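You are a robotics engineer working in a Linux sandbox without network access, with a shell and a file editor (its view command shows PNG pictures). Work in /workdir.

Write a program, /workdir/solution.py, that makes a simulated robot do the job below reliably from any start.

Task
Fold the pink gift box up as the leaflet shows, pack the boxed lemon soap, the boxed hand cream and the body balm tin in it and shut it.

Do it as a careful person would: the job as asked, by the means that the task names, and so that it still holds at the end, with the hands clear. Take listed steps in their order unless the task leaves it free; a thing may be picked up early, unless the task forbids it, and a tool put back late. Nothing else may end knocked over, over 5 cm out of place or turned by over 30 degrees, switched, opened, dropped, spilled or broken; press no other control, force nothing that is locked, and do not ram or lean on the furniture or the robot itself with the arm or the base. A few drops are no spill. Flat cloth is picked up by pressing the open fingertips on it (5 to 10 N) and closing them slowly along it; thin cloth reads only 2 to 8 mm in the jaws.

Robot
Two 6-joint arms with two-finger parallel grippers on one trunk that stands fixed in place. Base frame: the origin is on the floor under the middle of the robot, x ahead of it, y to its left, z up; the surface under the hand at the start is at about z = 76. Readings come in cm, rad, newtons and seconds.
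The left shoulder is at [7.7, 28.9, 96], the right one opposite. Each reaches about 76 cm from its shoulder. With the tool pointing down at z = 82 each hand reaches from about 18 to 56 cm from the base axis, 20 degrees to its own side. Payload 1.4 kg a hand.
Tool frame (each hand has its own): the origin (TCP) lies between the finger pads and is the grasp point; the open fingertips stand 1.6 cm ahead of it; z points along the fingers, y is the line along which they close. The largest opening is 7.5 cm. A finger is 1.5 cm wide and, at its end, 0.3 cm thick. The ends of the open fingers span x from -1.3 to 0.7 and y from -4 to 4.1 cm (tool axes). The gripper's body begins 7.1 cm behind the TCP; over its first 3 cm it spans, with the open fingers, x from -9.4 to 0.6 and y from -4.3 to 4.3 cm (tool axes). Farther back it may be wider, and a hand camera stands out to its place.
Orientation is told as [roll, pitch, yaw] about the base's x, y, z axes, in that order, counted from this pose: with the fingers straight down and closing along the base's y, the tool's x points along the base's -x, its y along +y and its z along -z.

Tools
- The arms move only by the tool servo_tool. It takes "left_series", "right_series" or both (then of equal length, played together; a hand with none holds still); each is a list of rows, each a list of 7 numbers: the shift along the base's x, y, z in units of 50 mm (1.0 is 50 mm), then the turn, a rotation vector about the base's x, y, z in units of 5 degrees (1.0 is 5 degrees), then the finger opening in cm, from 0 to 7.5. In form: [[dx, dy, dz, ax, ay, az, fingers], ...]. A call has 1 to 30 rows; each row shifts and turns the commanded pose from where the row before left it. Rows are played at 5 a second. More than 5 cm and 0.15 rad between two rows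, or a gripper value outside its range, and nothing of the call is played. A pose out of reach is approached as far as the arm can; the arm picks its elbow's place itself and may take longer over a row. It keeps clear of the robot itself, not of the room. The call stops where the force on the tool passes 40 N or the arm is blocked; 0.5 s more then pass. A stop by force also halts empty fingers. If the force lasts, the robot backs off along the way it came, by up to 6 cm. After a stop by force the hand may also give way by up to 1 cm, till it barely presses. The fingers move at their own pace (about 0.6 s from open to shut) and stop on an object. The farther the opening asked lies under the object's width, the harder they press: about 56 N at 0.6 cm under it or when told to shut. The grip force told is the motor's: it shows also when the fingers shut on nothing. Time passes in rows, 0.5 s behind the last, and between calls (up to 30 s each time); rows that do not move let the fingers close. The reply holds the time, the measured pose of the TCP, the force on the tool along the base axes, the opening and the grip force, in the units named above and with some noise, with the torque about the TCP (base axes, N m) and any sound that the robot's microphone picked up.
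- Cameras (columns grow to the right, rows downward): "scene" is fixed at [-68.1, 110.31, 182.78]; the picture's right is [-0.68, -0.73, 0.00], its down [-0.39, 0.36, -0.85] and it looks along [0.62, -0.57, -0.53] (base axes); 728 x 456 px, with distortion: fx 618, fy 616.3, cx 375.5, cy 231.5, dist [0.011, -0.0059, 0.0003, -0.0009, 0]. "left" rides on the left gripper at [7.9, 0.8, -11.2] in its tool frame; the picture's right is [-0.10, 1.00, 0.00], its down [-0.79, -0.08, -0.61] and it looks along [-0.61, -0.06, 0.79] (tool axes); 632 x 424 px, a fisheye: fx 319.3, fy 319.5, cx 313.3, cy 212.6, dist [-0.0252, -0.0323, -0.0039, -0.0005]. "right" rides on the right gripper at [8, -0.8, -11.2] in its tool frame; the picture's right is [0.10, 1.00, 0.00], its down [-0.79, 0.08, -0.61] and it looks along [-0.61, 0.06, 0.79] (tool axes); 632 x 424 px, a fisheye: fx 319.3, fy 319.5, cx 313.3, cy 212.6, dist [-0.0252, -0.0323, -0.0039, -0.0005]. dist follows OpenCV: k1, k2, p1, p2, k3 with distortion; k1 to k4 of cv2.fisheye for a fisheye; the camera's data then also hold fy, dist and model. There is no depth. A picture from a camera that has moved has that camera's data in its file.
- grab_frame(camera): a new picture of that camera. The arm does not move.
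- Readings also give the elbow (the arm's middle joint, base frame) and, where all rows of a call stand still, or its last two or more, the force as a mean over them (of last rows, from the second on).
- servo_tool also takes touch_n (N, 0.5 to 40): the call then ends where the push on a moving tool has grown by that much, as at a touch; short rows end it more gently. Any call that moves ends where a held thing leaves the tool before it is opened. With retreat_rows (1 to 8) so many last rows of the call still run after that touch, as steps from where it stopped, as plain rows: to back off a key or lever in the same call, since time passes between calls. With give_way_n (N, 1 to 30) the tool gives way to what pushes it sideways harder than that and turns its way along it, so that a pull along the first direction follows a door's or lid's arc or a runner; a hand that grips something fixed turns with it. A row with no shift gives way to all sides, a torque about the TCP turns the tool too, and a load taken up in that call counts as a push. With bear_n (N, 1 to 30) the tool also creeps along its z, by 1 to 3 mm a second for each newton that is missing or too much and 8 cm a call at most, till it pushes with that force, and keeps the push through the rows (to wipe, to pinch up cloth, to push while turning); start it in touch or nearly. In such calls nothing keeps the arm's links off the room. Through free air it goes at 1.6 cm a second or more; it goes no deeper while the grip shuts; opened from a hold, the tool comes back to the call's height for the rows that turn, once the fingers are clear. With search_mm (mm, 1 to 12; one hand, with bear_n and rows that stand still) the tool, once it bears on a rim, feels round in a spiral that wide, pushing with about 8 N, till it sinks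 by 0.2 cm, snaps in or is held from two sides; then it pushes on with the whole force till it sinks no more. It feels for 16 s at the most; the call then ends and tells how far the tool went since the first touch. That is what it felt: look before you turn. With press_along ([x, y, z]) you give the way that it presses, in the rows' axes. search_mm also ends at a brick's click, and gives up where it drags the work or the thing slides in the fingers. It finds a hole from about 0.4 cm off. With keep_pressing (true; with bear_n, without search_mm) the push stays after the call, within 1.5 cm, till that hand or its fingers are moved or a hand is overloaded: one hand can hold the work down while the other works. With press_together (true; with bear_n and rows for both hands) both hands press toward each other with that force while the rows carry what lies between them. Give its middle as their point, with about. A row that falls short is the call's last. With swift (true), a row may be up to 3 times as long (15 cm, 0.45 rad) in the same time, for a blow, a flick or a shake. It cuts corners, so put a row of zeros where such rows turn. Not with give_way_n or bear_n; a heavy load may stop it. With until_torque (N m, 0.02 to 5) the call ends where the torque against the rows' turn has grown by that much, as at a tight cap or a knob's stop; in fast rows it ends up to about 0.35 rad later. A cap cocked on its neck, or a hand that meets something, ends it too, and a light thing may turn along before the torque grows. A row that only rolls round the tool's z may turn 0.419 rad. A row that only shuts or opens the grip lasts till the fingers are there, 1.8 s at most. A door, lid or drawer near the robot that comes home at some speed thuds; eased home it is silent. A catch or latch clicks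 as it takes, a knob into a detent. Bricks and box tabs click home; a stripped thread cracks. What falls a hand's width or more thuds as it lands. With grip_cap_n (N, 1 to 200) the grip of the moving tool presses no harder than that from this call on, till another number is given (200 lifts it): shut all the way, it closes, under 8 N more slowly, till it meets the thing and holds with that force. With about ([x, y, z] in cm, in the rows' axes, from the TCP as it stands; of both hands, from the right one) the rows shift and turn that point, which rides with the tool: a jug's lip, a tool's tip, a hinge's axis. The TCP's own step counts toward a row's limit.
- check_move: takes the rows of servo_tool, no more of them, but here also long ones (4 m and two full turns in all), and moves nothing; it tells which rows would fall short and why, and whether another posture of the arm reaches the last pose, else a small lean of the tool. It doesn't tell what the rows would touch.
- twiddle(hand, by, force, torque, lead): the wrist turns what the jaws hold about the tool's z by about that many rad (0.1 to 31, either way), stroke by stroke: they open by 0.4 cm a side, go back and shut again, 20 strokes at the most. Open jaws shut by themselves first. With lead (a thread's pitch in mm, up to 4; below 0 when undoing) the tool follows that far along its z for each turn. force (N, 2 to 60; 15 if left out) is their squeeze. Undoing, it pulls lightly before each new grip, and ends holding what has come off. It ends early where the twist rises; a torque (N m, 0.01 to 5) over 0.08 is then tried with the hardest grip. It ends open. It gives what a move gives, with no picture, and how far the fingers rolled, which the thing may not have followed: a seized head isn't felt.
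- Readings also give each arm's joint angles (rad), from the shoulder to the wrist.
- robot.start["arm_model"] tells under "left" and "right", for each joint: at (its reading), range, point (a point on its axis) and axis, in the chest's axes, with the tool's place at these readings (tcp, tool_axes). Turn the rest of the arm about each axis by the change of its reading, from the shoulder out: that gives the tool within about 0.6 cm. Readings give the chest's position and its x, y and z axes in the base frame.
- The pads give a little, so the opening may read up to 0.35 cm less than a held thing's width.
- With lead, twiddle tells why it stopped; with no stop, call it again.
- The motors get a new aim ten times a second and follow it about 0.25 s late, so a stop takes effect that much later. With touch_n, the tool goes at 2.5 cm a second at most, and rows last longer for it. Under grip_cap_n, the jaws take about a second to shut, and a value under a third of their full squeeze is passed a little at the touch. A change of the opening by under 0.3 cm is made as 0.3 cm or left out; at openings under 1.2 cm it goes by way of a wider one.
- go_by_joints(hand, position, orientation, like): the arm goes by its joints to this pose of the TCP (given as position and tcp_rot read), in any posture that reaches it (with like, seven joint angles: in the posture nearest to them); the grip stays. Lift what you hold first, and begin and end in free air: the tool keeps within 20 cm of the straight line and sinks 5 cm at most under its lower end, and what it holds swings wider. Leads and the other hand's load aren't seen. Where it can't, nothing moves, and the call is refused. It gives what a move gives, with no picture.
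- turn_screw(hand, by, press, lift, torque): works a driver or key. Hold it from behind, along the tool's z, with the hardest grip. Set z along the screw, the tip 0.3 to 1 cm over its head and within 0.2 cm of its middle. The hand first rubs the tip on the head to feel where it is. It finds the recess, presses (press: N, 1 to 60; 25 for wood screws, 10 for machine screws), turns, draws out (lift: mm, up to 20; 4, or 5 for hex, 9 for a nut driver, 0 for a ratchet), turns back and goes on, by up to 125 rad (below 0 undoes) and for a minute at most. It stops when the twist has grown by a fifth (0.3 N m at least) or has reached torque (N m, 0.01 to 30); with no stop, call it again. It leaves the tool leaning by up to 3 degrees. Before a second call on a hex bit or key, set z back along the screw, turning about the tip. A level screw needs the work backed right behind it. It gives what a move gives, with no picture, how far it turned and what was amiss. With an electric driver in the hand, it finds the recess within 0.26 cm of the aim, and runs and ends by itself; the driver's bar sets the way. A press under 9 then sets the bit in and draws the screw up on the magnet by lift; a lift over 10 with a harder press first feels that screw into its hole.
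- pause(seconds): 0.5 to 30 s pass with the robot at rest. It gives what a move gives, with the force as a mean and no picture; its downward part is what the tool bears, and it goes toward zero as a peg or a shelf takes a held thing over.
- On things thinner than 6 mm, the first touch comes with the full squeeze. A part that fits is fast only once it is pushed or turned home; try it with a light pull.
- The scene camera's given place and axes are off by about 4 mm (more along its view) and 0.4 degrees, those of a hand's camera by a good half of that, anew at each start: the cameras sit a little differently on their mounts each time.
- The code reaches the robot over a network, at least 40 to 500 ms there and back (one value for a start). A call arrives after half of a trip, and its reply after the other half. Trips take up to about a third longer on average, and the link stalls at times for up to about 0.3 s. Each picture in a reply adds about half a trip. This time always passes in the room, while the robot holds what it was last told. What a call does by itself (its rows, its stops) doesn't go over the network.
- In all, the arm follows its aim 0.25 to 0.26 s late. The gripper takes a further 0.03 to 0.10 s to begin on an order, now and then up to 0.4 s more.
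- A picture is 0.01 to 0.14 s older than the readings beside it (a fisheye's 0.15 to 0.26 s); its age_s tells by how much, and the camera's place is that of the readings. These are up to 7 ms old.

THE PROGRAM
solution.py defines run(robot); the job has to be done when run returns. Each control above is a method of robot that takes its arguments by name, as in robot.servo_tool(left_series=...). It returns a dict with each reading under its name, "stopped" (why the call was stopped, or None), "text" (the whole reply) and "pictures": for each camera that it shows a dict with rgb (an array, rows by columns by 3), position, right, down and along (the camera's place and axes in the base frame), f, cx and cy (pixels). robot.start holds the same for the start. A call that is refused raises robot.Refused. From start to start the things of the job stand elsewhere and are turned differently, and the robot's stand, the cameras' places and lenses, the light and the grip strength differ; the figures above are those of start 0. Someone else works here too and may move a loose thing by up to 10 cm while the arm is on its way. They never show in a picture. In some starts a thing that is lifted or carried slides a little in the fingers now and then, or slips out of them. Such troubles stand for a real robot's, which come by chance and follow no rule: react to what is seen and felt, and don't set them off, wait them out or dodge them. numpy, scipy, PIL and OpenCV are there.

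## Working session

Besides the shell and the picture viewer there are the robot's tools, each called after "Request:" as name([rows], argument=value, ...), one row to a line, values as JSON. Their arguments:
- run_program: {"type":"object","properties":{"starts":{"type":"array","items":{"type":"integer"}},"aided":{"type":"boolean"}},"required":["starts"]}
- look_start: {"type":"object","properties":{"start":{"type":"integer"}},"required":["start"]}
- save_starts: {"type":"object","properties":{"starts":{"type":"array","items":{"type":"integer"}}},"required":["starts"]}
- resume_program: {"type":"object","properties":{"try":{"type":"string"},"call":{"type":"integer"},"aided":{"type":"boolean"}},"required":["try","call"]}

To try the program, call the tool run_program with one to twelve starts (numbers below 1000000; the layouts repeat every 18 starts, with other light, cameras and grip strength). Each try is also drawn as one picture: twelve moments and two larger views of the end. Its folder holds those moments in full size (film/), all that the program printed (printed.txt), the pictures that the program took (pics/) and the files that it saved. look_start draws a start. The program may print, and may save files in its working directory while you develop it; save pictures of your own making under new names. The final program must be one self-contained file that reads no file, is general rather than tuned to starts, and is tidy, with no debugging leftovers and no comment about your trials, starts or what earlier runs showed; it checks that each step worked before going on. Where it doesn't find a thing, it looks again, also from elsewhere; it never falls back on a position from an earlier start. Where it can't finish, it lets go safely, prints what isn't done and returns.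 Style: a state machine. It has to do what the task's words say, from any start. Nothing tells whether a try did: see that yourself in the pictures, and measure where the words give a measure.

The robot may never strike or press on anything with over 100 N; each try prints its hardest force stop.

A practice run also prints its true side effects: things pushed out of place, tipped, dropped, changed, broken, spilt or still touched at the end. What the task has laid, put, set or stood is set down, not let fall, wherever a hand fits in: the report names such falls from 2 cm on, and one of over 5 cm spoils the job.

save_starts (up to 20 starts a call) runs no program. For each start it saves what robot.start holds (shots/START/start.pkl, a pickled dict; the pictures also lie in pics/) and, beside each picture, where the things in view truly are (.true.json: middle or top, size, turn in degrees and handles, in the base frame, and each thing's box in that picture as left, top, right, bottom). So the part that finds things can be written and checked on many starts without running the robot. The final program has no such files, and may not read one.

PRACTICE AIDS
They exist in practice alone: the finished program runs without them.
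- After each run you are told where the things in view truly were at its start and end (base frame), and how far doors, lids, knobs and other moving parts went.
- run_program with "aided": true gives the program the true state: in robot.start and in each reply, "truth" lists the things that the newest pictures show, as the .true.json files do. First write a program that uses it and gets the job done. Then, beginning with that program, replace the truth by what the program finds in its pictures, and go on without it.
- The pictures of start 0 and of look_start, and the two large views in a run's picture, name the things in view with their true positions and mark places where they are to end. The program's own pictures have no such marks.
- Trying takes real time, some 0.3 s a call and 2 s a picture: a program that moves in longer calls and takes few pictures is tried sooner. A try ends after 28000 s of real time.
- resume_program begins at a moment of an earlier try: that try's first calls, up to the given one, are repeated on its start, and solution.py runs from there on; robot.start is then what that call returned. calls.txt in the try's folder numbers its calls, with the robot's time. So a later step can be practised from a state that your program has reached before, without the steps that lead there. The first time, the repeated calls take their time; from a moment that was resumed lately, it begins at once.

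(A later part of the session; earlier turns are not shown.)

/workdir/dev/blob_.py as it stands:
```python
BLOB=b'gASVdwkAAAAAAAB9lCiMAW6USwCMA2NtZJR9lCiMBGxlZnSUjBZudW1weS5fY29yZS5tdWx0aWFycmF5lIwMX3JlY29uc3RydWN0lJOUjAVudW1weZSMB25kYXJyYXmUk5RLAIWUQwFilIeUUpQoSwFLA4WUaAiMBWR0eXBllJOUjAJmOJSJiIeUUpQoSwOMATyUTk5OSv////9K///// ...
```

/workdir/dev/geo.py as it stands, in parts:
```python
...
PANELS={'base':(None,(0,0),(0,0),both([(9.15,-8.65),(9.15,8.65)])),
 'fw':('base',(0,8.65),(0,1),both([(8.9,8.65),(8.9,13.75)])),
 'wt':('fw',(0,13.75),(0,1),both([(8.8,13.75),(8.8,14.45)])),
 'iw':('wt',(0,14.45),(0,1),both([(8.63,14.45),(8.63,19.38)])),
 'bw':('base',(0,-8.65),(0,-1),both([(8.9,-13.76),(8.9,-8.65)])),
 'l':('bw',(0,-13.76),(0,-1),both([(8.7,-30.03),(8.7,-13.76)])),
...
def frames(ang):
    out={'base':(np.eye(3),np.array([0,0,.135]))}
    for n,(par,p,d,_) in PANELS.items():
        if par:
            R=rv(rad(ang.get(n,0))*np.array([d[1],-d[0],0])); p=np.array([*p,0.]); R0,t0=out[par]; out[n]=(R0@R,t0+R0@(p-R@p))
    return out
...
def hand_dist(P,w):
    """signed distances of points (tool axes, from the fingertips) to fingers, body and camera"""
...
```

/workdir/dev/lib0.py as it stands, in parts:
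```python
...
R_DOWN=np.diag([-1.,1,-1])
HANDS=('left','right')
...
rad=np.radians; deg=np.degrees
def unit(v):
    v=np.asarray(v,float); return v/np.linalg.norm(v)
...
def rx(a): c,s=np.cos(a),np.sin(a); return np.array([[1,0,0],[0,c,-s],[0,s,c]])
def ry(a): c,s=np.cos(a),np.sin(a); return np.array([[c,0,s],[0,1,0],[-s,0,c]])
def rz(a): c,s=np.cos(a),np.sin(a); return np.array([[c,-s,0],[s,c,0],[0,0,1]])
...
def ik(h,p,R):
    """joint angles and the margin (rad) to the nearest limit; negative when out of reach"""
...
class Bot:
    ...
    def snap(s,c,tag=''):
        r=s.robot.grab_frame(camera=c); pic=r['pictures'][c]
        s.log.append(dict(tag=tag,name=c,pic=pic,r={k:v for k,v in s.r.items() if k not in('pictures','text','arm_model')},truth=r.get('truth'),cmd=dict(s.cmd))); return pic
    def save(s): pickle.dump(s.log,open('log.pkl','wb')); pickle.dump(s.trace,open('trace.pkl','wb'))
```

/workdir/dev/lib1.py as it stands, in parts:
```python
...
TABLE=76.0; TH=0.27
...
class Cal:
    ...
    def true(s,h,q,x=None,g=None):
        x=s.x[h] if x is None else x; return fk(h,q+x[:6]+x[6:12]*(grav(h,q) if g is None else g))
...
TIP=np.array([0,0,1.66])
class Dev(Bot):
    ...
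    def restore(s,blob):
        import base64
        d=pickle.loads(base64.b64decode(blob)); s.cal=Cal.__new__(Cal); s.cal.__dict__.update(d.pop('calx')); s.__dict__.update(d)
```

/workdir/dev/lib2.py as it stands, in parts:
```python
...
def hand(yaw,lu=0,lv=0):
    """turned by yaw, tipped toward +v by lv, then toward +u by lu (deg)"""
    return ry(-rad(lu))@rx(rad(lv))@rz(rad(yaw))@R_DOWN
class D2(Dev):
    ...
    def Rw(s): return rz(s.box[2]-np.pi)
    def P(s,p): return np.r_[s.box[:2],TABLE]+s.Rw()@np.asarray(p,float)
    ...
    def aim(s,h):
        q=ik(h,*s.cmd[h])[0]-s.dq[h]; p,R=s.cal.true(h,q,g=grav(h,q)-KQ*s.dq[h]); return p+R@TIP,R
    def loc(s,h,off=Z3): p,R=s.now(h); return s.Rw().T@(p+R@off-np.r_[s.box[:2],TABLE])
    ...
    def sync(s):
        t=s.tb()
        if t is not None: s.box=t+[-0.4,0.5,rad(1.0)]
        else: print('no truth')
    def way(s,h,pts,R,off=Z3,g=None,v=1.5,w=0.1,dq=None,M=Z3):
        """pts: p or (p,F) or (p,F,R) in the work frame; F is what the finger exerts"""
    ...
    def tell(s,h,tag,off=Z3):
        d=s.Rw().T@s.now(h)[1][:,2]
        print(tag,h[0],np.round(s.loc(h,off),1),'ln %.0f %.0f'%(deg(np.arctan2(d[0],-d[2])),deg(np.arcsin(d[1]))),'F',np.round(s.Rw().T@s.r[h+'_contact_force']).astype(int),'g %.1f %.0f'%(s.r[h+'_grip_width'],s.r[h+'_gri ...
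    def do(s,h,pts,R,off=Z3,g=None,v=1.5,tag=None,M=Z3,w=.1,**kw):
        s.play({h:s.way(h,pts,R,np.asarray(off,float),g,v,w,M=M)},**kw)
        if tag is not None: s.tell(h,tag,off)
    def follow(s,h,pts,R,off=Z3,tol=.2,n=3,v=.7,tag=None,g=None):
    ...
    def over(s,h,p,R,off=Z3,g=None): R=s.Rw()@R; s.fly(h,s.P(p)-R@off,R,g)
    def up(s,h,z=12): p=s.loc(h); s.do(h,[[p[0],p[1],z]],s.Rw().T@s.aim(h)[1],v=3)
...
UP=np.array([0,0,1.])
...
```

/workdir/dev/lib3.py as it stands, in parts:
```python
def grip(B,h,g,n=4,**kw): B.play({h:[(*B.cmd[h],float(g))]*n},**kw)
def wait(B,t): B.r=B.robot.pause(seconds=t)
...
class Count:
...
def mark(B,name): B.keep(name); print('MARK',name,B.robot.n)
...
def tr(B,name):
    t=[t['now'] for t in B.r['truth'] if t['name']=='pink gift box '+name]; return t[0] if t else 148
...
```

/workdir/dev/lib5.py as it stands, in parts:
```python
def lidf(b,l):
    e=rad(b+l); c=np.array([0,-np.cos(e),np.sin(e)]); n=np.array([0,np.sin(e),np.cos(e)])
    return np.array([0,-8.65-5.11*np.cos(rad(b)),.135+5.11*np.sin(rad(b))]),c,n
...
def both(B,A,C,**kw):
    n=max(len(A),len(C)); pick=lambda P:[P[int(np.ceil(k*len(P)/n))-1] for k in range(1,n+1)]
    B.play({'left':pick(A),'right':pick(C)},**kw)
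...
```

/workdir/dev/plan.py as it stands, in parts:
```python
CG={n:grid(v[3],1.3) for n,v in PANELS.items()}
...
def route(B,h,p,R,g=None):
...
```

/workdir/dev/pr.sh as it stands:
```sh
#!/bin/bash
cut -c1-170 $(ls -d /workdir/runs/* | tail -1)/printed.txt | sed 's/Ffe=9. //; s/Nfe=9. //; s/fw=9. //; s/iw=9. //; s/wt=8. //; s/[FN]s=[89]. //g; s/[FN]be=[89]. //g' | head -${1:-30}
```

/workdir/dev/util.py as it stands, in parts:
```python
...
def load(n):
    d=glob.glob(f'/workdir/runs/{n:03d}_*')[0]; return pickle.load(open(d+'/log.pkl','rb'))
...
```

```bash
cd /workdir/dev; cat t4.py; python3 - <<'E'
import json,glob
for s in range(18):
    T={}
    for f in glob.glob(f'/workdir/shots/{s}/pics/*.true.json'):
        d=json.load(open(f)); d=d if isinstance(d,list) else d.get('things',d)
        for t in d: T[t['name']]=t
    print(s,*[(n[-5:],T[n]['centre'][:2],round(T[n]['yaw'])) for n in ('pink gift box','boxed lemon soap','boxed hand cream','body balm tin')])
print(T['boxed lemon soap'],T['body balm tin'],T['boxed hand cream'],T['pink gift box inside'],list(T))
E
```

```text
from util import *
exec(open('geo.py').read())
X=np.array([1.,0,0])
def lidf(b,l):
    e=rad(b+l); c=np.array([0,-np.cos(e),np.sin(e)]); n=np.array([0,np.sin(e),np.cos(e)])
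    return np.array([0,-8.65-5.11*np.cos(rad(b)),.135+5.11*np.sin(rad(b))]),c,n
def wingpose(su,w,b,l,tau,r=3.3,s=13.2):
    o,c,n=lidf(b,l); d=su*np.cos(rad(w))*X+np.sin(rad(w))*n; t=rad(tau); z=-(c*np.cos(t)+d*np.sin(t)); x=-(d*np.cos(t)-c*np.sin(t))
    return o+8.7*su*X+s*c+r*d,np.array([x,np.cross(z,x),z]).T
def marg(h,box,p,R):
    Rw=rz(rad(box[2])); R=Rw@R; q,m=ik(h,np.r_[box[:2],76]+Rw@p-R@TIP,R); return deg(m),deg(q)
if __name__=='__main__':
  for h in HANDS:
    for b,l in ((53,5),(65,5),(85,5),(0,81),(0,60)):
      for tau in (0,20):
        for su in (1,-1):
            best=[]
            for cy in (-15,-10,-5,0,5):
                M=[marg(h,(32,cy,0),*wingpose(su,w,b,l,tau))[0] for w in range(0,165,5)]
                ok=[5*i for i,m in enumerate(M) if m>5]; best.append(f'{ok[0]:3d}-{ok[-1]:3d}{"*" if len(ok)!=(ok[-1]-ok[0])//5+1 else " "}' if ok else '   --   ')
            if any('--' not in x for x in best): print(h[0],b,l,tau,'%2d'%su,*best)
0 ('t box', [43.7, -10.3], 151) (' soap', [68.1, -18.4], 91) ('cream', [68.4, -4.4], 91) ('m tin', [68.7, 8.0], 89)
1 ('t box', [25.4, -6.9], 172) (' soap', [49.9, 7.8], -89) ('cream', [49.7, -6.2], -89) ('m tin', [49.4, -18.7], -91)
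2 ('t box', [34.8, 12.8], -177) (' soap', [56.8, -17.3], 91) ('cream', [57.0, -3.3], 91) ('m tin', [57.2, 9.2], 89)
3 ('t box', [26.9, 4.2], -155) (' soap', [50.9, 14.9], -80) ('cream', [52.8, 1.1], -80) ('m tin', [54.4, -11.3], -82)
4 ('t box', [29.9, -6.0], -161) (' soap', [55.3, -19.2], 87) ('cream', [56.5, -5.3], 87) ('m tin', [57.6, 7.2], 85)
5 ('t box', [35.7, -5.3], -178) (' soap', [58.9, 0.0], -98) ('cream', [56.5, -13.8], -98) ('m tin', [54.4, -26.2], -100)
6 ('t box', [37.3, -0.8], 165) (' soap', [60.7, 3.9], -92) ('cream', [59.8, -10.1], -92) ('m tin', [59.0, -22.6], -94)
7 ('t box', [31.6, 9.5], -171) (' soap', [56.9, 21.0], -89) ('cream', [56.7, 7.0], -89) ('m tin', [56.5, -5.5], -91)
8 ('t box', [38.9, 0.4], 162) (' soap', [63.6, 15.7], -98) ('cream', [61.3, 1.9], -98) ('m tin', [59.1, -10.4], -100)
9 ('t box', [26.3, 5.5], -175) (' soap', [49.7, -7.5], 83) ('cream', [52.0, 6.3], 83) ('m tin', [54.0, 18.7], 81)
10 ('t box', [37.6, 6.0], 151) (' soap', [62.5, 15.8], -86) ('cream', [62.9, 1.8], -86) ('m tin', [63.2, -10.7], -88)
11 ('t box', [30.2, -13.5], -169) (' soap', [53.9, 2.3], -89) ('cream', [53.7, -11.7], -89) ('m tin', [53.5, -24.2], -91)
12 ('t box', [33.8, -4.4], 158) (' soap', [54.6, -5.2], -90) ('cream', [54.1, -19.2], -90) ('m tin', [53.6, -31.7], -92)
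13 ('t box', [31.8, 6.3], 156) (' soap', [56.9, 12.6], -93) ('cream', [55.8, -1.4], -93) ('m tin', [54.8, -13.8], -95)
14 ('t box', [39.0, -9.6], 170) (' soap', [61.9, 11.3], -91) ('cream', [61.1, -2.7], -91) ('m tin', [60.5, -15.2], -93)
15 ('t box', [35.4, 8.5], 168) (' soap', [57.7, 16.4], -92) ('cream', [56.7, 2.4], -92) ('m tin', [55.9, -10.1], -94)
16 ('t box', [29.8, -14.9], -160) (' soap', [56.6, 7.1], -85) ('cream', [57.4, -6.9], -85) ('m tin', [58.0, -19.3], -87)
17 ('t box', [38.4, -7.7], -173) (' soap', [59.6, -1.6], -79) ('cream', [61.8, -15.4], -79) ('m tin', [63.9, -27.7], -81)
{'name': 'boxed lemon soap', 'centre': [59.6, -1.6, 78.3], 'size': [7.5, 4.8, 2.6], 'yaw': -79.0, 'tilt': 0, 'foot_top_z': [77.0, 79.6], 'box': [277, 281, 333, 321]} {'name': 'body balm tin', 'centre': [63.9, -27.7, 78.2], 'size': [5.2, 5.2, 2.4], 'yaw': -81.0, 'tilt': 0, 'foot_top_z': [77.0, 79.4]} {'name': 'boxed hand cream', 'centre': [61.8, -15.4, 78.3], 'size': [11.5, 3.0, 2.6], 'yaw': -79.0, 'tilt': 0, 'foot_top_z': [77.0, 79.6], 'box': [240, 298, 263, 326]} {'name': 'pink gift box inside', 'top': [38.4, -7.8, 76.3], 'size': [15.6, 13.6], 'yaw': -173.0} ['pink gift box', 'boxed lemon soap', 'pink gift box inside', 'boxed hand cream', 'body balm tin', 'pink gift box right front ear', 'pink gift box wall top', 'pink gift box front wall', 'pink gift box inner wall', 'pink gift box right side', 'pink gift box right back ear', 'pink gift box right lid wing', 'pink gift box back wall', 'pink gift box lid', 'pink gift box left front ear', 'pink gift box lid flap']
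```

```bash
cd /workdir/dev; cat > g1.py <<'E'
from util import *
exec(open('geo.py').read()); 
HULL=np.array([(x,y,-b) for b,xs,ys in ((3,(-2.8,.9),(-4.4,4.4)),(7,(-9.3,1),(-6,6)),(10.8,(-9.4,.7),(-4.4,4.4)),(11.3,(6,10.8),(-2.6,2.6)),(17,(-7.7,3,10.8),(-2.6,2.6))) for x in xs for y in ys])
def truth(s):
    T={}
    for f in glob.glob(f'/workdir/shots/{s}/pics/*.true.json'):
        d=json.load(open(f)); d=d if isinstance(d,list) else d.get('things',d)
        for t in d: T[t['name']]=t
    return T
def best(c,yaw,round_=False,mm=.06):
    for al in range(0,61,3):
        o=[]
        for h in HANDS:
            for az in (range(-120,121,15) if round_ else (yaw,yaw+180)):
                for sa in ((1,-1) if al else (1,)):
                    for be in range(-50,51,5):
                        R=rz(rad(az))@rx(rad(al*sa))@ry(rad(be))@R_DOWN; tip=np.r_[c[:2],77.5]
                        if (HULL@R.T+tip)[:,2].min()<76.7: continue
                        q,m=ik(h,tip-R@TIP,R)
                        if m>mm: o.append((abs(be),h[0],round(az),al*sa,be))
        if o: return min(o)[1:]
if __name__=='__main__':
  for s in range(18):
    T=truth(s); print(s,*[f"{T[n]['centre'][:2]} {best(T[n]['centre'],T[n]['yaw'],n[-3:]=='tin')}" for n in ('boxed lemon soap','boxed hand cream','body balm tin')],sep=' | ')
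E
time python3 g1.py
```

```text
0 | [68.1, -18.4] ('r', 271, 24, 0) | [68.4, -4.4] ('r', 271, 30, 15) | [68.7, 8.0] ('l', -45, 0, -45)
1 | [49.9, 7.8] ('l', -89, 0, 0) | [49.7, -6.2] ('r', -89, 0, 0) | [49.4, -18.7] ('r', -105, 0, 0)
2 | [56.8, -17.3] ('r', 271, 0, 0) | [57.0, -3.3] ('r', 271, 0, 25) | [57.2, 9.2] ('l', 90, 0, 10)
3 | [50.9, 14.9] ('l', -80, 0, 0) | [52.8, 1.1] ('r', -80, 0, 15) | [54.4, -11.3] ('r', -90, 0, 0)
4 | [55.3, -19.2] ('r', 87, 0, 0) | [56.5, -5.3] ('r', 267, 0, 10) | [57.6, 7.2] ('l', -45, 0, -20)
5 | [58.9, 0.0] ('r', 82, 0, -45) | [56.5, -13.8] ('r', -98, 0, 0) | [54.4, -26.2] ('r', -105, 0, 0)
6 | [60.7, 3.9] ('l', 88, -9, 25) | [59.8, -10.1] ('r', -92, 0, 35) | [59.0, -22.6] ('r', -105, 0, 0)
7 | [56.9, 21.0] ('l', 91, 0, 0) | [56.7, 7.0] ('l', 91, 0, 10) | [56.5, -5.5] ('r', -90, 0, 15)
8 | [63.6, 15.7] ('l', 82, -15, 0) | [61.3, 1.9] ('r', 82, -9, -45) | [59.1, -10.4] ('r', 0, 0, -20)
9 | [49.7, -7.5] ('r', 83, 0, 0) | [52.0, 6.3] ('l', 83, 0, 0) | [54.0, 18.7] ('l', -120, 0, 0)
10 | [62.5, 15.8] ('l', -86, 6, -40) | [62.9, 1.8] ('l', 94, -12, 30) | [63.2, -10.7] ('r', 0, 0, -30)
11 | [53.9, 2.3] ('l', 91, 0, 10) | [53.7, -11.7] ('r', -89, 0, 0) | [53.5, -24.2] ('r', -105, 0, 0)
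12 | [54.6, -5.2] ('r', -90, 0, 5) | [54.1, -19.2] ('r', -90, 0, 0) | [53.6, -31.7] ('r', -120, 0, 0)
13 | [56.9, 12.6] ('l', 87, 0, 5) | [55.8, -1.4] ('r', -93, 0, 25) | [54.8, -13.8] ('r', -90, 0, 0)
14 | [61.9, 11.3] ('l', 89, -9, 20) | [61.1, -2.7] ('r', -91, 9, 25) | [60.5, -15.2] ('r', -105, 0, 10)
15 | [57.7, 16.4] ('l', 88, 0, 5) | [56.7, 2.4] ('l', 88, 0, 25) | [55.9, -10.1] ('r', -90, 0, 0)
16 | [56.6, 7.1] ('l', 95, 0, 10) | [57.4, -6.9] ('r', -85, 0, 35) | [58.0, -19.3] ('r', -105, 0, 0)
17 | [59.6, -1.6] ('l', -79, 0, -45) | [61.8, -15.4] ('r', -79, 12, 0) | [63.9, -27.7] ('r', -120, 0, 20)
real	0m2.168s
user	0m2.014s
sys	0m0.133s
```

```bash
cd /workdir/dev; cat > lib6.py <<'E'
GOODS={'boxed hand cream':(3.,[(5,0,90)]),'boxed lemon soap':(4.8,[(-2.5,-3.8,0),(-3.3,-3.2,90)]),'body balm tin':(5.2,[(-2.8,3.7,a) for a in range(0,180,30)])}
def gr(az,al,be): return rz(rad(az))@rx(rad(al))@ry(rad(be))@R_DOWN
def plan_good(B,name,c,yaw):
    w,spots=GOODS[name]; F=frames(B.A); P=np.vstack([CG[n]@F[n][0].T+F[n][1] for n in PANELS if n!='base']); o=[]
    cand=sorted((abs(al)+.6*abs(be),al,be) for al in range(-33,34,3) for be in range(-45,46,5)); put={}
    for cost,al,be in cand:
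        for h in HANDS:
            for az in (range(-180,180,15) if 'tin' in name else (yaw,yaw+180)):
                R=gr(az,al,be); tip=np.r_[c[:2],77.7]
                if (HULL[4:]@R.T+tip)[:,2].min()<77 or min(ik(h,tip+k*UP-R@TIP,R)[1] for k in (0,4))<.06: continue
                if (h,be) not in put:
                    s=[]
                    for u,v,a in spots:
                        for a2 in (a,a+180):
                            Rp=gr(a2,0,be); p=np.array([u,v,1.]); Rw=B.Rw()@Rp
                            if min(ik(h,B.P(p+k*UP)-Rw@TIP,Rw)[1] for k in (0,8))>.15: s.append((min(1.5,min(np.min(hand_dist((P-p-k*UP)@Rp,w+1)) for k in (0,3,6))),-len(s),p,Rp))
                    put[h,be]=max(s,key=lambda e:e[:2]) if s else (0,)
                if put[h,be][0]>.5: o.append((ik(h,tip-R@TIP,R)[1],h,R,tip,*put[h,be][2:]))
        if o: print(name,al,be); return max(o,key=lambda e:e[0])[1:]
def pack(B,name,c,yaw):
    h,R,tip,p,Rp=plan_good(B,name,c,yaw); w=GOODS[name][0]; t=B.Rw().T@(tip-np.r_[B.box[:2],TABLE]); R=B.Rw().T@R
    B.over(h,t+4*UP,R,g=min(7.5,w+2.5)); B.snap(h); B.follow(h,[t],R,v=1.5,tol=.3,n=2,tag='at'); grip(B,h,0,5,grip_cap_n=20); B.tell(h,'held')
    B.do(h,[t+4*UP,t+[-8,0,9]],R,v=2.5); B.snap(h); B.over(h,p+9*UP,Rp); B.follow(h,[p+3*UP],Rp,v=2,n=1); B.follow(h,[p],Rp,v=1,n=1,tag='down'); grip(B,h,w+1.,3,grip_cap_n=200); B.do(h,[p+9*UP],Rp,v=2.5)
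    print([(t['centre'],t['yaw'],t['tilt']) for t in B.r['truth'] if t['name']==name]); return h
E
cat > e32.py <<'E'
def run(robot):
    B=D2(Count(robot,440)); B.restore(BLOB); D2.over=over2; B.t=0
    B.A=dict(Fs=89,Ns=89,Ffe=90,Nfe=90,Fbe=87,Nbe=87,fw=90,wt=84,iw=96,bw=40,lf=55,Nlw=90,Flw=90)
    grip(B,'left',3); B.up('left',12); route(B,'left',np.array([26,14,93.]),hand(0)); route(B,'right',np.array([36,-40,97.]),hand(0,20,10))
    for n,c,y in (('boxed hand cream',[56.5,-13.8],-98),('boxed lemon soap',[58.9,0],-98),('body balm tin',[54.4,-26.2],0)):
        h=pack(B,n,np.array(c),y)
        route(B,h,*((np.array([26,14,93.]),hand(0)) if h=='left' else (np.array([36,-40,97.]),hand(0,20,10))))
    mark(B,'s13'); B.snap('left'); B.save()
E
python3 blob.py 50 s12; ./mk.sh lib0.py lib1.py lib2.py lib3.py lib4.py lib5.py geo.py plan.py lib6.py blob_.py e32.py && python3 mock.py; grep -v "^[a-z0-9]* [lr] \[" /tmp/mock.out
```

```text
built
REACH right [ 15.88 -10.46  10.7 ] [ 15.11  39.76  72.98  67.59  89.58 117.73] 0.06387981222725347
mock ok 38 calls
boxed hand cream 0 0
REACH right [ 15.88 -10.46  10.7 ] [ 15.11  39.76  72.98  67.59  89.58 117.73] 0.06387981222725347
[]
via 3 4.4 10.5
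boxed lemon soap -18 0
[]
body balm tin 0 0
via 205 3.0 -0.7
[]
via 6 -0.7 10.5
MARK s13 484!!MOCK reach 9 right [ 49.08 -14.2   88.35] [ 15.11  39.76  72.98  67.59  89.58 117.73] 0.004272594587687806
!!MOCK hands 33 (-2.3, 'fc')
!!MOCK hands 34 (-1.3, 'fc')
!!MOCK hands 35 (-0.7, 'fc')
!!MOCK hands 36 (-0.7, 'fc')
!!MOCK hands 37 (-2.3, 'fc')
```

```bash
cd /workdir/dev; sed -i 's/for k in (0,4))<.06/for k in (0,4))<.12/' lib6.py; sed -i 's/\[26,14,93.\]),hand(0)/[24,21,96.]),hand(0)/g' e32.py; ./mk.sh lib0.py lib1.py lib2.py lib3.py lib4.py lib5.py geo.py plan.py lib6.py blob_.py e32.py && python3 mock.py; grep -v "^[a-z0-9]* [lr] \[" /tmp/mock.out
```

```text
built
mock ok 36 calls
boxed hand cream 0 5
[]
via 0 5.7 10.5
boxed lemon soap -21 0
[]
body balm tin 0 0
[]
via 2 4.4 10.5
MARK s13 482
```

```bash
cd /workdir/dev; python3 - <<'E'
s=open('lib6.py').read()
old=s[s.index("    B.over(h,t+4*UP"):s.index("    B.do(h,[t+4*UP,t+[-8")]
new='''    if abs(R[2,1])<.12: B.over(h,t+4*UP,R,g=min(7.5,w+2.5)); B.snap(h); B.follow(h,[t],R,v=1.5,tol=.3,n=2,tag='at'); grip(B,h,0,5,grip_cap_n=20); B.tell(h,'held')
    else:
        sg=-np.sign(R[2,1]); A=lambda g:np.array([0,sg*g/2,0]); n=t*[1,1,0]+unit(sg*R[:,1]*[1,1,0])*(w/2+.4)+UP
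        B.over(h,n+4*UP,R,A(7.5),7.5); B.snap(h); B.follow(h,[n+.6*UP],R,A(7.5),v=1.5,tag='near'); B.do(h,[(n,-3*UP)],R,A(7.5))
        c=n-R@A(w); B.do(h,[(c,-3*UP,R,w)],None,v=.3,grip_cap_n=20); grip(B,h,0,4); B.tell(h,'held'); t=c
'''
open('lib6.py','w').write(s.replace(old,new))
E
./mk.sh lib0.py lib1.py lib2.py lib3.py lib4.py lib5.py geo.py plan.py lib6.py blob_.py e32.py && python3 mock.py
```

```text
built
mock ok 38 calls
```

Request:
resume_program(try="050_start5", call=440, aided=true)

```text
start 5: the program ran to its end; ended at 1088 s after 57 calls; force stops 0; side effects: none; picture: runs/051_start5/film.png
truly, at the start (base frame, cm): pink gift box middle [35.7, -5.3, 76.1], turned -178.0 degrees; boxed lemon soap middle [58.9, 0.0, 78.3], turned -98.0 degrees; pink gift box inside top [35.7, -5.4, 76.3], turned -178.0 degrees; boxed hand cream middle [56.5, -13.8, 78.3], turned -98.0 degrees; body balm tin middle [54.4, -26.2, 78.2], turned -100.0 degrees; pink gift box right front ear middle [23.5, 5.5, 76.1], turned to -0.0 degrees (shut 90.0, open 0.0); pink gift box back wall middle [36.2, -16.5, 76.1], turned to -0.0 degrees (shut 90.0, open 0.0); pink gift box lid middle [36.6, -27.2, 76.1], turned to 0.0 degrees (shut 90.0, open 0.0); pink gift box front wall middle [35.2, 6.0, 76.1], turned to -0.0 degrees (shut 90.0, open 0.0); pink gift box wall top middle [35.1, 8.8, 76.1], turned to -0.0 degrees (shut 90.0, open 0.0); pink gift box right side middle [24.0, -5.8, 76.1], turned to 0.0 degrees (shut 90.0, open 0.0); pink gift box right lid wing middle [26.0, -28.0, 76.1], turned to 0.0 degrees (shut 90.0, open 0.0); pink gift box right back ear middle [24.5, -16.9, 76.1], turned to 0.0 degrees (shut 90.0, open 0.0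); pink gift box inner wall middle [35.0, 11.7, 76.1], turned to -0.0 degrees (shut 90.0, open 0.0); pink gift box left lid wing middle [47.3, -27.0, 76.1], turned to 0.0 degrees (shut 90.0, open 0.0); pink gift box left back ear middle [47.9, -15.9, 76.1], turned to 0.0 degrees (shut 90.0, open 0.0)
truly, at the end (base frame, cm): pink gift box middle [33.4, -0.4, 76.1], turned 174.0 degrees; boxed lemon soap middle [60.4, -0.5, 78.3], turned -100.0 degrees; pink gift box inside top [33.4, -0.5, 76.3], turned 174.0 degrees; boxed hand cream middle [38.8, -3.5, 77.6], turned 88.0 degrees; body balm tin middle [30.7, 1.9, 77.5], turned -75.0 degrees; pink gift box lid flap middle [30.8, -26.6, 90.3], turned to 55.1 degrees (shut 90.0, open 0.0); pink gift box wall top middle [34.2, 8.0, 81.3], turned to 83.6 degrees (shut 90.0, open 0.0); pink gift box right front ear middle [28.0, 8.6, 78.7], turned to 89.6 degrees (shut 90.0, open 0.0); pink gift box front wall middle [34.3, 8.3, 78.7], turned to 89.5 degrees (shut 90.0, open 0.0); pink gift box inner wall middle [34.2, 7.6, 78.8], turned to 95.6 degrees (shut 90.0, open 0.0); pink gift box left lid wing middle [40.2, -19.9, 85.5], turned to 90.7 degrees (shut 90.0, open 0.0); pink gift box lid middle [31.5, -19.9, 83.6], turned to -1.0 degrees (shut 90.0, open 0.0); pink gift box right side middle [24.3, 0.6, 78.7], turned to 90.1 degrees (shut 90.0, open 0.0); pink gift box left front ear middle [40.5, 7.3, 78.8], turned to 89.9 degrees (shut 90.0, open 0.0); pink gift box right lid wing middle [22.9, -18.2, 85.5], turned to 89.9 degrees (shut 90.0, open 0.0); gift box leaflet middle [45.7, 42.0, 89.3], turned -96.0 degrees
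truly, parts that move: pink gift box right front ear turns from 90 (shut) to 0 (open) degrees: -0 at the start, -0 to 89.6 on the way, 89.6 at the end; pink gift box back wall turns from 90 (shut) to 0 (open) degrees: -0 at the start, -0 to 47.9 on the way, 35 at the end; pink gift box lid turns from 90 (shut) to 0 (open) degrees: 0 at the start, -2.9 to 1.4 on the way, -1 at the end; pink gift box front wall turns from 90 (shut) to 0 (open) degrees: -0 at the start, -0 to 89.5 on the way, 89.5 at the end; pink gift box wall top turns from 90 (shut) to 0 (open) degrees: -0 at the start, -0 to 84 on the way, 83.6 at the end; pink gift box right side turns from 90 (shut) to 0 (open) degrees: 0 at the start, 0 to 91 on the way, 90.1 at the end; pink gift box right lid wing turns from 90 (shut) to 0 (open) degrees: 0 at the start, -1.1 to 154 on the way, 89.9 at the end; pink gift box right back ear turns from 90 (shut) to 0 (open) degrees: 0 at the start, 0 to 87.8 on the way, 85.9 at the end
boxed hand cream 0 5
at2 r [ 23.7 -10.5   1.6] ln 0 5 F [1 1 1] g 5.5 0 Flw=91 |32.8,-0.5,176,t0
held r [ 23.5 -10.6   1. ] ln -0 4 F [-3  0  1] g 2.9 16 Flw=91 |32.8,-0.5,176,t0
down1 r [ 5.1 -0.2  2.2] ln 0 -5 F [ 0  1 12] g 2.9 17 Fbe=84 Flw=91 Fs=89 Nbe=86 Ns=90 bw=35 fw=90 iw=96 wt=84 |32.8,-0.6,176,t0
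[([38.8, -3.5, 77.6], 88.0, 0)]
via 0 5.7 10.5
boxed lemon soap -21 0
near3 l [23.5  3.3  3.4] ln 23 -3 F [-6  4 13] g 7.4 0 lf=55 |33.4,-0.4,174,t0
held l [25.8  3.4  3.3] ln 22 -3 F [-1  1  4] g 0.0 11 Fs=89 lf=55 |33.4,-0.4,174,t0
down1 l [-2.6 -3.8  0.9] ln -0 0 F [0 1 0] g 0.0 11 Fbe=84 Ffe=90 Fs=89 Nbe=86 Nlw=90 Ns=90 bw=35 fw=90 iw=96 l=-1 wt=84 |33.4,-0.4,174,t0
[([60.4, -0.5, 78.3], -100.0, 0)]
body balm tin 0 0
at2 r [ 22.1 -23.    1.3] ln -1 -0 F [-5  0  1] g 7.5 0 Fbe=84 Flw=91 fw=90 l=-1 wt=84 |33.4,-0.4,174,t0
held r [ 22.3 -23.    1.4] ln -0 -0 F [1 0 1] g 5.0 16 Fbe=84 Flw=91 fw=90 l=-1 wt=84 |33.4,-0.4,174,t0
down1 r [-2.7  3.8  1. ] ln 0 -0 F [2 1 5] g 5.0 16 Fbe=84 Ffe=90 Fs=89 Nbe=86 Nlw=90 Ns=90 bw=35 fw=90 iw=96 l=-1 wt=84 |33.4,-0.4,174,t0
[([30.7, 1.9, 77.5], -75.0, 0)]
via 2 4.4 10.5
MARK s13 496
```

```bash
cd /workdir/dev; cat >> lib6.py <<'E'
def lidpt(b,l,s,gap=0): o,c,n=lidf(b,l); return o+s*c-(.135+gap)*n
def flappt(th,f,r,gap=0):
    o,c,n=lidf(90,90-th); d=np.cos(rad(f))*c+np.sin(rad(f))*n; m=np.sin(rad(f))*c-np.cos(rad(f))*n
    return o+16.27*c+r*d+(.135+gap)*m,m
def close1(B,u=2):
    L,h='left','right'; RL=hand(0,0,-50); B.over(L,[-u,11,5],RL,g=0); B.follow(L,[[-u,9.1,3.8]],RL,n=1,tag='stop')
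    R=lambda lv:hand(0,0,lv); sg=np.sign(R(0)[1,1]); U=np.array([0,sg*3.63,0]); D=np.array([0,-sg*3.5,0]); b=B.A['bw']
    B.over(h,lidpt(b,0,15.5,2.5)+u*X,R(55),U,7.); B.snap(h)
    Q=lambda b,l,s,F=1:(lidpt(b,l,s)+u*X,F*lidf(b,l)[2],R(55))
    B.do(h,[Q(b+5,0,15.5,.5),Q(60,3,15),Q(78,8,13)],None,U,tag='78')
    B.do(h,[Q(89,14,10,1.5)],None,U,tag='89'); B.snap(L)
    B.do(h,[Q(90,26,8,2.5),Q(90,36,6.8,3)],None,U,tag='36',v=.8)
    A=np.array([u,-8.8,3.3]); B.follow(h,[(A,R(55))],None,D,n=1,tag='fork'); B.snap(L)
    for lv in (48,42,37): B.do(h,[(A,np.array([0,1,-2]),R(lv))],None,D,M=np.array([-.15,0,0]),w=.04,tag='lv%d'%lv)
    B.snap(L); B.snap(h)
def close2(B,th,u=2):
    L,h='left','right'; RL=hand(0,0,-50); R=lambda lv:hand(0,0,lv); sg=np.sign(R(0)[1,1]); D=np.array([0,-sg*3.5,0]); A=np.array([u,-8.8,3.3])
    P=lambda th,f,r,F,gap=.1:(flappt(th,f,r,gap)[0]-u*X,-F*flappt(th,f,r)[1])
    B.do(L,[[-u,13,5],[-u,12.5,10.5],P(th,55,3,0,1)],RL,v=1.5,tag='round')
    for f,F in ((70,1),(85,2),(103,3)): B.do(L,[P(th,f,3,F)],RL,v=.5,tag='f%d'%f)
    B.follow(L,[P(th,103,3,0)[0]],RL,n=1,tag='in'); B.snap(L); B.tell(h,'r',D)
    both(B,B.way(L,[P(9,98,1.6,3)],RL,v=.4),B.way(h,[(A,np.array([0,3,-2]),R(26))],None,D,M=np.array([-.15,0,0]),w=.04)); B.tell(L,'down'); B.snap(L)
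    B.do(L,[[-u,12,8]],RL,tag='off'); B.do(h,[(A,np.array([0,0,-6]),R(15))],None,D,M=np.array([-.35,0,0]),w=.04,tag='shut')
    B.do(L,[[-u,8,9],[-u,6.5,6.5],([-u,6.5,5.4],-8*UP)],RL,tag='press'); wait(B,4)
    B.do(h,[A+[0,-3,8]],R(15),D,v=2); B.do(L,[[-u,8,9],[-u,16,14]],RL,tag='free'); wait(B,5); B.snap(L); B.tell(L,'end')
E
python3 - <<'E'
s=open('/workdir/dev/lib6.py').read().replace('(w/2+.4)','(w/2+.9)')
open('/workdir/dev/lib6.py','w').write(s)
E
cat > e33.py <<'E'
def run(robot):
    B=D2(Count(robot,496)); B.restore(BLOB); D2.over=over2; B.t=0; B.box=np.array([33,.1,rad(175)]); B.A['bw']=35
    h=pack(B,'boxed lemon soap',np.array([60.4-.4,-.5+.5]),-99)
    route(B,h,*((np.array([24,21,96.]),hand(0)) if h=='left' else (np.array([36,-40,97.]),hand(0,20,10)))); B.sync()
    mark(B,'s14'); close1(B); mark(B,'s15'); close2(B,90-tr(B,'lid') if tr(B,'lid')<100 else 22); B.save()
E
python3 blob.py 51 s13; ./mk.sh lib0.py lib1.py lib2.py lib3.py lib4.py lib5.py geo.py plan.py lib6.py blob_.py e33.py && python3 mock.py; grep -v "^[a-z0-9]* [lr] \[" /tmp/mock.out
```

```text
built
boxed lemon soap -24 0
[]
no truth
MARK s14 510
MARK s15 525Traceback (most recent call last):
  File "/workdir/dev/mock.py", line 34, in <module>
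    try: G['run'](m)
         ~~~~~~~~^^^
  File "/workdir/solution.py", line 628, in run
    mark(B,'s14'); close1(B); mark(B,'s15'); close2(B,90-tr(B,'lid') if tr(B,'lid')<100 else 22); B.save()
                                             ~~~~~~^^^^^^^^^^^^^^^^^^^^^^^^^^^^^^^^^^^^^^^^^^^^^
  File "/workdir/solution.py", line 619, in close2
    both(B,B.way(L,[P(9,98,1.6,3)],RL,v=.4),B.way(h,[(A,np.array([0,3,-2]),R(26))],None,D,M=np.array([-.15,0,0]),w=.04)); B.tell(L,'down'); B.snap(L)
    ~~~~^^^^^^^^^^^^^^^^^^^^^^^^^^^^^^^^^^^^^^^^^^^^^^^^^^^^^^^^^^^^^^^^^^^^^^^^^^^^^^^^^^^^^^^^^^^^^^^^^^^^^^^^^^^^^^^^
TypeError: both() takes 1 positional argument but 3 were given
```

```bash
cd /workdir/dev; sed -i 's/both(/sym(/g' geo.py; ./mk.sh lib0.py lib1.py lib2.py lib3.py lib4.py lib5.py geo.py plan.py lib6.py blob_.py e33.py && python3 mock.py
```

```text
built
mock ok 33 calls
```

Request:
resume_program(try="051_start5", call=496, aided=true)

```text
start 5: the program ran to its end; ended at 1189 s after 53 calls; force stops 0; side effects: gb box lid is still touched; picture: runs/052_start5/film.png
truly, at the start (base frame, cm): pink gift box middle [35.7, -5.3, 76.1], turned -178.0 degrees; boxed lemon soap middle [58.9, 0.0, 78.3], turned -98.0 degrees; pink gift box inside top [35.7, -5.4, 76.3], turned -178.0 degrees; boxed hand cream middle [56.5, -13.8, 78.3], turned -98.0 degrees; body balm tin middle [54.4, -26.2, 78.2], turned -100.0 degrees; pink gift box right front ear middle [23.5, 5.5, 76.1], turned to -0.0 degrees (shut 90.0, open 0.0); pink gift box back wall middle [36.2, -16.5, 76.1], turned to -0.0 degrees (shut 90.0, open 0.0); pink gift box lid middle [36.6, -27.2, 76.1], turned to 0.0 degrees (shut 90.0, open 0.0); pink gift box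 front wall middle [35.2, 6.0, 76.1], turned to -0.0 degrees (shut 90.0, open 0.0); pink gift box wall top middle [35.1, 8.8, 76.1], turned to -0.0 degrees (shut 90.0, open 0.0); pink gift box right side middle [24.0, -5.8, 76.1], turned to 0.0 degrees (shut 90.0, open 0.0); pink gift box right lid wing middle [26.0, -28.0, 76.1], turned to 0.0 degrees (shut 90.0, open 0.0); pink gift box right back ear middle [24.5, -16.9, 76.1], turned to 0.0 degrees (shut 90.0, open 0.0); pink gift box inner wall middle [35.0, 11.7, 76.1], turned to -0.0 degrees (shut 90.0, open 0.0); pink gift box left lid wing middle [47.3, -27.0, 76.1], turned to 0.0 degrees (shut 90.0, open 0.0); pink gift box left back ear middle [47.9, -15.9, 76.1], turned to 0.0 degrees (shut 90.0, open 0.0)
truly, at the end (base frame, cm): pink gift box middle [33.3, -0.1, 76.1], turned 178.0 degrees; boxed lemon soap middle [63.3, -1.1, 78.1], turned -97.0 degrees; pink gift box inside top [33.3, -0.3, 76.3], turned 178.0 degrees; boxed hand cream middle [38.9, -2.6, 77.6], turned 91.0 degrees; body balm tin middle [30.5, 3.2, 77.5], turned -76.0 degrees; pink gift box lid middle [33.1, -5.9, 87.5], turned to 57.0 degrees (shut 90.0, open 0.0); pink gift box left lid wing middle [41.9, -4.4, 86.7], turned to 90.5 degrees (shut 90.0, open 0.0); pink gift box back wall middle [33.0, -9.7, 78.5], turned to 68.6 degrees (shut 90.0, open 0.0); pink gift box lid flap middle [33.3, 0.7, 95.1], turned to 26.7 degrees (shut 90.0, open 0.0); pink gift box right lid wing middle [24.5, -3.8, 86.7], turned to 89.8 degrees (shut 90.0, open 0.0); pink gift box left back ear middle [39.4, -8.7, 78.7], turned to 88.0 degrees (shut 90.0, open 0.0); pink gift box wall top middle [33.6, 8.2, 81.3], turned to 82.7 degrees (shut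 90.0, open 0.0); pink gift box right back ear middle [26.8, -8.3, 78.7], turned to 88.4 degrees (shut 90.0, open 0.0); pink gift box front wall middle [33.6, 8.6, 78.7], turned to 89.5 degrees (shut 90.0, open 0.0); pink gift box left side middle [42.5, -0.4, 78.7], turned to 89.1 degrees (shut 90.0, open 0.0); pink gift box right side middle [24.2, 0.2, 78.7], turned to 90.0 degrees (shut 90.0, open 0.0)
truly, parts that move: pink gift box right front ear turns from 90 (shut) to 0 (open) degrees: -0 at the start, -0 to -0 on the way, -0 at the end; pink gift box back wall turns from 90 (shut) to 0 (open) degrees: -0 at the start, -0 to 90.5 on the way, 68.6 at the end; pink gift box lid turns from 90 (shut) to 0 (open) degrees: 0 at the start, -1 to 89.2 on the way, 57 at the end; pink gift box front wall turns from 90 (shut) to 0 (open) degrees: -0 at the start, -0 to 89.6 on the way, 89.5 at the end; pink gift box wall top turns from 90 (shut) to 0 (open) degrees: -0 at the start, -0 to 83.7 on the way, 82.7 at the end; pink gift box right side turns from 90 (shut) to 0 (open) degrees: 0 at the start, 0 to 90.1 on the way, 90 at the end; pink gift box right lid wing turns from 90 (shut) to 0 (open) degrees: 0 at the start, 0 to 90 on the way, 89.8 at the end; pink gift box right back ear turns from 90 (shut) to 0 (open) degrees: 0 at the start, 0 to 90 on the way, 88.4 at the end
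Ns=90 bw=90 fw=90 iw=96 l=8 lf=55 wt=84 |33.5,0.2,175,t0
36 r [ 2.1 -4.6 11.7] ln -1 56 F [ 0 -1  2] g 7.1 0 Fbe=90 Flw=91 Fs=89 Nbe=90 Nlw=90 Ns=90 bw=90 fw=90 l=28 lf=55 wt=84 |33.6,0.2,176,t0
fork1 r [ 1.9 -8.7  3.3] ln -0 55 F [-1 -1  4] g 7.1 1 Fbe=90 Flw=91 Fs=89 Nbe=90 Nlw=90 Ns=90 bw=90 fw=90 l=43 lf=55 wt=83 |33.5,0.2,176,t0
lv48 r [ 1.7 -9.   3.2] ln -2 48 F [ 0 -2  1] g 7.1 0 Fbe=90 Flw=91 Fs=89 Nbe=90 Nlw=90 Ns=90 bw=90 fw=90 l=51 lf=55 wt=83 |33.5,0.2,176,t0
lv42 r [ 1.7 -9.1  3.2] ln -2 42 F [ 0 -2  1] g 7.0 0 Fbe=90 Flw=91 Fs=89 Nbe=90 Nlw=90 Ns=90 bw=90 fw=90 l=60 lf=55 wt=83 |33.5,0.2,176,t0
lv37 r [ 1.7 -9.2  3.2] ln -1 37 F [ 2 -2  1] g 7.0 0 Fbe=90 Flw=91 Fs=89 Nbe=90 Nlw=90 Ns=90 bw=90 fw=90 l=66 lf=55 wt=83 |33.5,0.2,176,t0
MARK s15 532
TEXT the left forearm leant on something, up to 5 N
round l [-1.7  9.7 10.9] ln -1 -50 F [0 1 1] g 0.0 44 Fbe=90 Flw=91 Fs=89 Nbe=90 Nlw=90 Ns=90 bw=90 fw=90 l=66 lf=55 wt=83 |33.5,0.2,176,t0
f70 l [-1.5  8.8 10. ] ln 0 -50 F [1 1 2] g 0.0 44 Fbe=90 Flw=91 Fs=89 Nbe=90 Nlw=90 Ns=90 bw=90 fw=90 l=67 lf=59 wt=83 |33.5,0.2,176,t0
f85 l [-1.5  8.3  9.3] ln 0 -50 F [1 3 1] g 0.0 44 Fbe=90 Flw=91 Fs=89 Nbe=90 Nlw=90 Ns=90 bw=90 fw=90 l=68 lf=73 wt=83 |33.5,0.2,176,t0
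f103 l [-1.5  7.3  9. ] ln 0 -50 F [0 2 1] g 0.0 44 Fbe=89 Flw=91 Fs=89 Nbe=89 Nlw=90 Ns=90 bw=86 fw=90 l=73 lf=87 wt=83 |33.5,0.2,176,t0
in1 l [-2.   7.   8.6] ln -0 -50 F [2 2 0] g 0.0 44 Fbe=89 Flw=91 Fs=89 Nbe=89 Nlw=90 Ns=90 bw=86 fw=90 l=75 lf=81 wt=83 |33.3,-0.3,178,t0
r r [ 1.7 -9.2  3.2] ln -1 36 F [-1  0  0] g 7.0 0 Fbe=89 Flw=91 Fs=89 Nbe=89 Nlw=90 Ns=90 bw=86 fw=90 l=75 lf=81 wt=83 |33.3,-0.3,178,t0
down l [-2.1  7.4  7.2] ln -2 -52 F [-2  4  3] g 0.0 44 Fbe=89 Flw=91 Fs=89 Nbe=90 Nlw=90 bw=88 fw=90 iw=96 l=78 lf=78 wt=83 |33.3,-0.4,178,t0
off l [-2.2 12.1  7.5] ln -2 -50 F [-1  0  0] g 0.0 44 Fbe=90 Flw=91 Fs=89 Nbe=90 Nlw=90 Ns=90 bw=90 fw=90 l=76 lf=62 wt=83 |33.3,-0.4,178,t0
shut r [ 1.9 -8.7  4. ] ln -1 16 F [-1 -1  6] g 7.1 1 Fbe=90 Flw=91 Fs=89 Nbe=90 Nlw=90 Ns=90 bw=90 fw=90 l=86 lf=43 wt=83 |33.3,-0.1,178,t0
press l [-1.4  6.9  5.7] ln 0 -50 F [-2  2 10] g 0.0 44 Fbe=90 Flw=91 Fs=89 Nbe=90 Nlw=90 Ns=90 bw=89 fw=90 l=89 lf=7 wt=83 |33.3,-0.1,178,t0
free l [-2.  16.2 13.2] ln -2 -50 F [-1  0 -1] g 0.0 44 Fbe=88 Flw=90 Fs=89 Nbe=88 Nlw=90 Ns=90 bw=69 fw=90 l=57 lf=27 wt=83 |33.3,-0.1,178,t0
end l [-2.  16.2 13.2] ln -2 -50 F [0 0 0] g 0.0 44 Fbe=88 Flw=90 Fs=89 Nbe=88 Nlw=90 Ns=90 bw=69 fw=90 l=57 lf=27 wt=83 |33.3,-0.1,178,t0
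```

```bash
cd /workdir; dev/pr.sh 14
```

```text
boxed lemon soap -24 0
near3 l [23.6  2.5  1.5] ln 24 -1 F [ 3 -1  0] g 7.5 0 lf=55 |33.4,-0.4,174,t0
held l [26.7  2.2  3.2] ln 26 -3 F [0 0 5] g 0.0 1 lf=55 |33.4,-0.4,174,t0
down1 l [-2.6 -3.8  0.8] ln -0 -0 F [ 0 -1  0] g 0.0 0 bw=35 l=-1 lf=55 |33.4,-0.4,174,t0
[([63.3, -1.1, 78.1], -97.0, 19)]
MARK s14 515
TEXT the left forearm leant on something, up to 12 N
TEXT the left forearm leant on something, up to 5 N
stop1 l [-2.4  9.1  3.5] ln -1 -50 F [ 0 -1  0] g 0.0 44 Flw=91 bw=35 lf=55 |33.4,-0.4,174,t0
78 r [  2.1 -10.6  18.6] ln -2 56 F [ 3 -1  0] g 7.0 0 Flw=91 Nlw=90 bw=81 l=5 lf=55 |33.4,-0.4,174,t0
89 r [ 2.  -6.6 15.9] ln -1 56 F [ 0 -1 -1] g 7.0 0 Flw=91 Nlw=90 bw=90 l=8 lf=55 |33.5,0.2,175,t0
36 r [ 2.1 -4.6 11.7] ln -1 56 F [ 0 -1  2] g 7.1 0 Flw=91 Nlw=90 bw=90 l=28 lf=55 |33.6,0.2,176,t0
fork1 r [ 1.9 -8.7  3.3] ln -0 55 F [-1 -1  4] g 7.1 1 Flw=91 Nlw=90 bw=90 l=43 lf=55 |33.5,0.2,176,t0
lv48 r [ 1.7 -9.   3.2] ln -2 48 F [ 0 -2  1] g 7.1 0 Flw=91 Nlw=90 bw=90 l=51 lf=55 |33.5,0.2,176,t0
```

```bash
cd /workdir/dev; cat >> lib6.py <<'E'
def close3(B,u=2,ul=-2,ln=-38):
    L,h='left','right'; RL=hand(0,0,ln); R=lambda lv:hand(0,0,lv); sg=np.sign(R(0)[1,1]); D=np.array([0,-sg*3.5,0]); A=np.array([u,-8.8,3.3]); M=np.array([-.12,0,0])
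    B.do(h,[(A,np.array([0,1,-2]),R(42))],None,D,M=M,w=.04,tag='lv42'); th=min(90-tr(B,'lid'),32); th=th if th>0 else 28
    P=lambda th,f,r,F,gap=.15:(flappt(th,f,r,gap)[0]+ul*X,-F*flappt(th,f,r)[1])
    B.do(L,[[ul,13,5],[ul,12.5,11.5],P(th,55,3.7,0,.8)],RL,v=1.5,tag='round')
    both(B,B.way(L,[P(th,70,3.7,1),P(th,85,3.6,2)],RL,v=.5),B.way(h,[(A,np.array([0,3,-2]),R(42))],None,D,M=M)); B.tell(L,'85')
    both(B,B.way(L,[P(th,112,3.5,4)],RL,v=.4),B.way(h,[(A,np.array([0,4,-2]),R(42))],None,D,M=M)); B.tell(L,'112')
    for i in range(3):
        o=B.loc(h,D)*[0,1,0]+[0,.15,5.25]; p=B.loc(L)*[0,1,1]; rho=np.linalg.norm(p-o); print('rho',rho)
        if rho<15.7: break
        e=(rho-15.4)*unit(p-o); c=B.Rw().T@(B.aim(L)[0]-np.r_[B.box[:2],TABLE]); B.do(L,[(c-e,-4*Y)],RL,v=.4,tag='more')
    B.snap(L); c=B.Rw().T@(B.aim(L)[0]-np.r_[B.box[:2],TABLE]); o=np.array([ul,-8.65,5.25]); d=c-o; a=np.arctan2(d[2],d[1])
    both(B,B.way(L,[(o+rx(-a*k)@d,-4*Y) for k in (.5,.9)],RL,v=.4),B.way(h,[(A,np.array([0,4,-2]),R(27))],None,D,M=M,w=.04)); B.tell(L,'down'); B.snap(L)
    B.do(L,[[ul,9,7.5],[ul,11,9]],RL,tag='off'); B.do(h,[(A,np.array([0,0,-6]),R(18))],None,D,M=np.array([-.35,0,0]),w=.04,tag='shut')
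    B.do(L,[[ul,8,9],[ul,6.5,6.5],([ul,6.5,5.4],-8*UP)],RL,tag='press'); wait(B,4)
    B.do(h,[A+[0,-3,8]],R(15),D,v=2); B.do(L,[[ul,8,9],[ul,12,14]],RL,tag='free'); wait(B,5); B.snap(L); B.tell(L,'end')
E
cat > e34.py <<'E'
def run(robot):
    B=D2(Count(robot,532)); B.restore(BLOB); D2.over=over2; B.sync(); close3(B); B.save()
E
python3 blob.py 52 s15; ./mk.sh lib0.py lib1.py lib2.py lib3.py lib4.py lib5.py geo.py plan.py lib6.py blob_.py e34.py && python3 mock.py
```

```text
built
mock ok 10 calls
```

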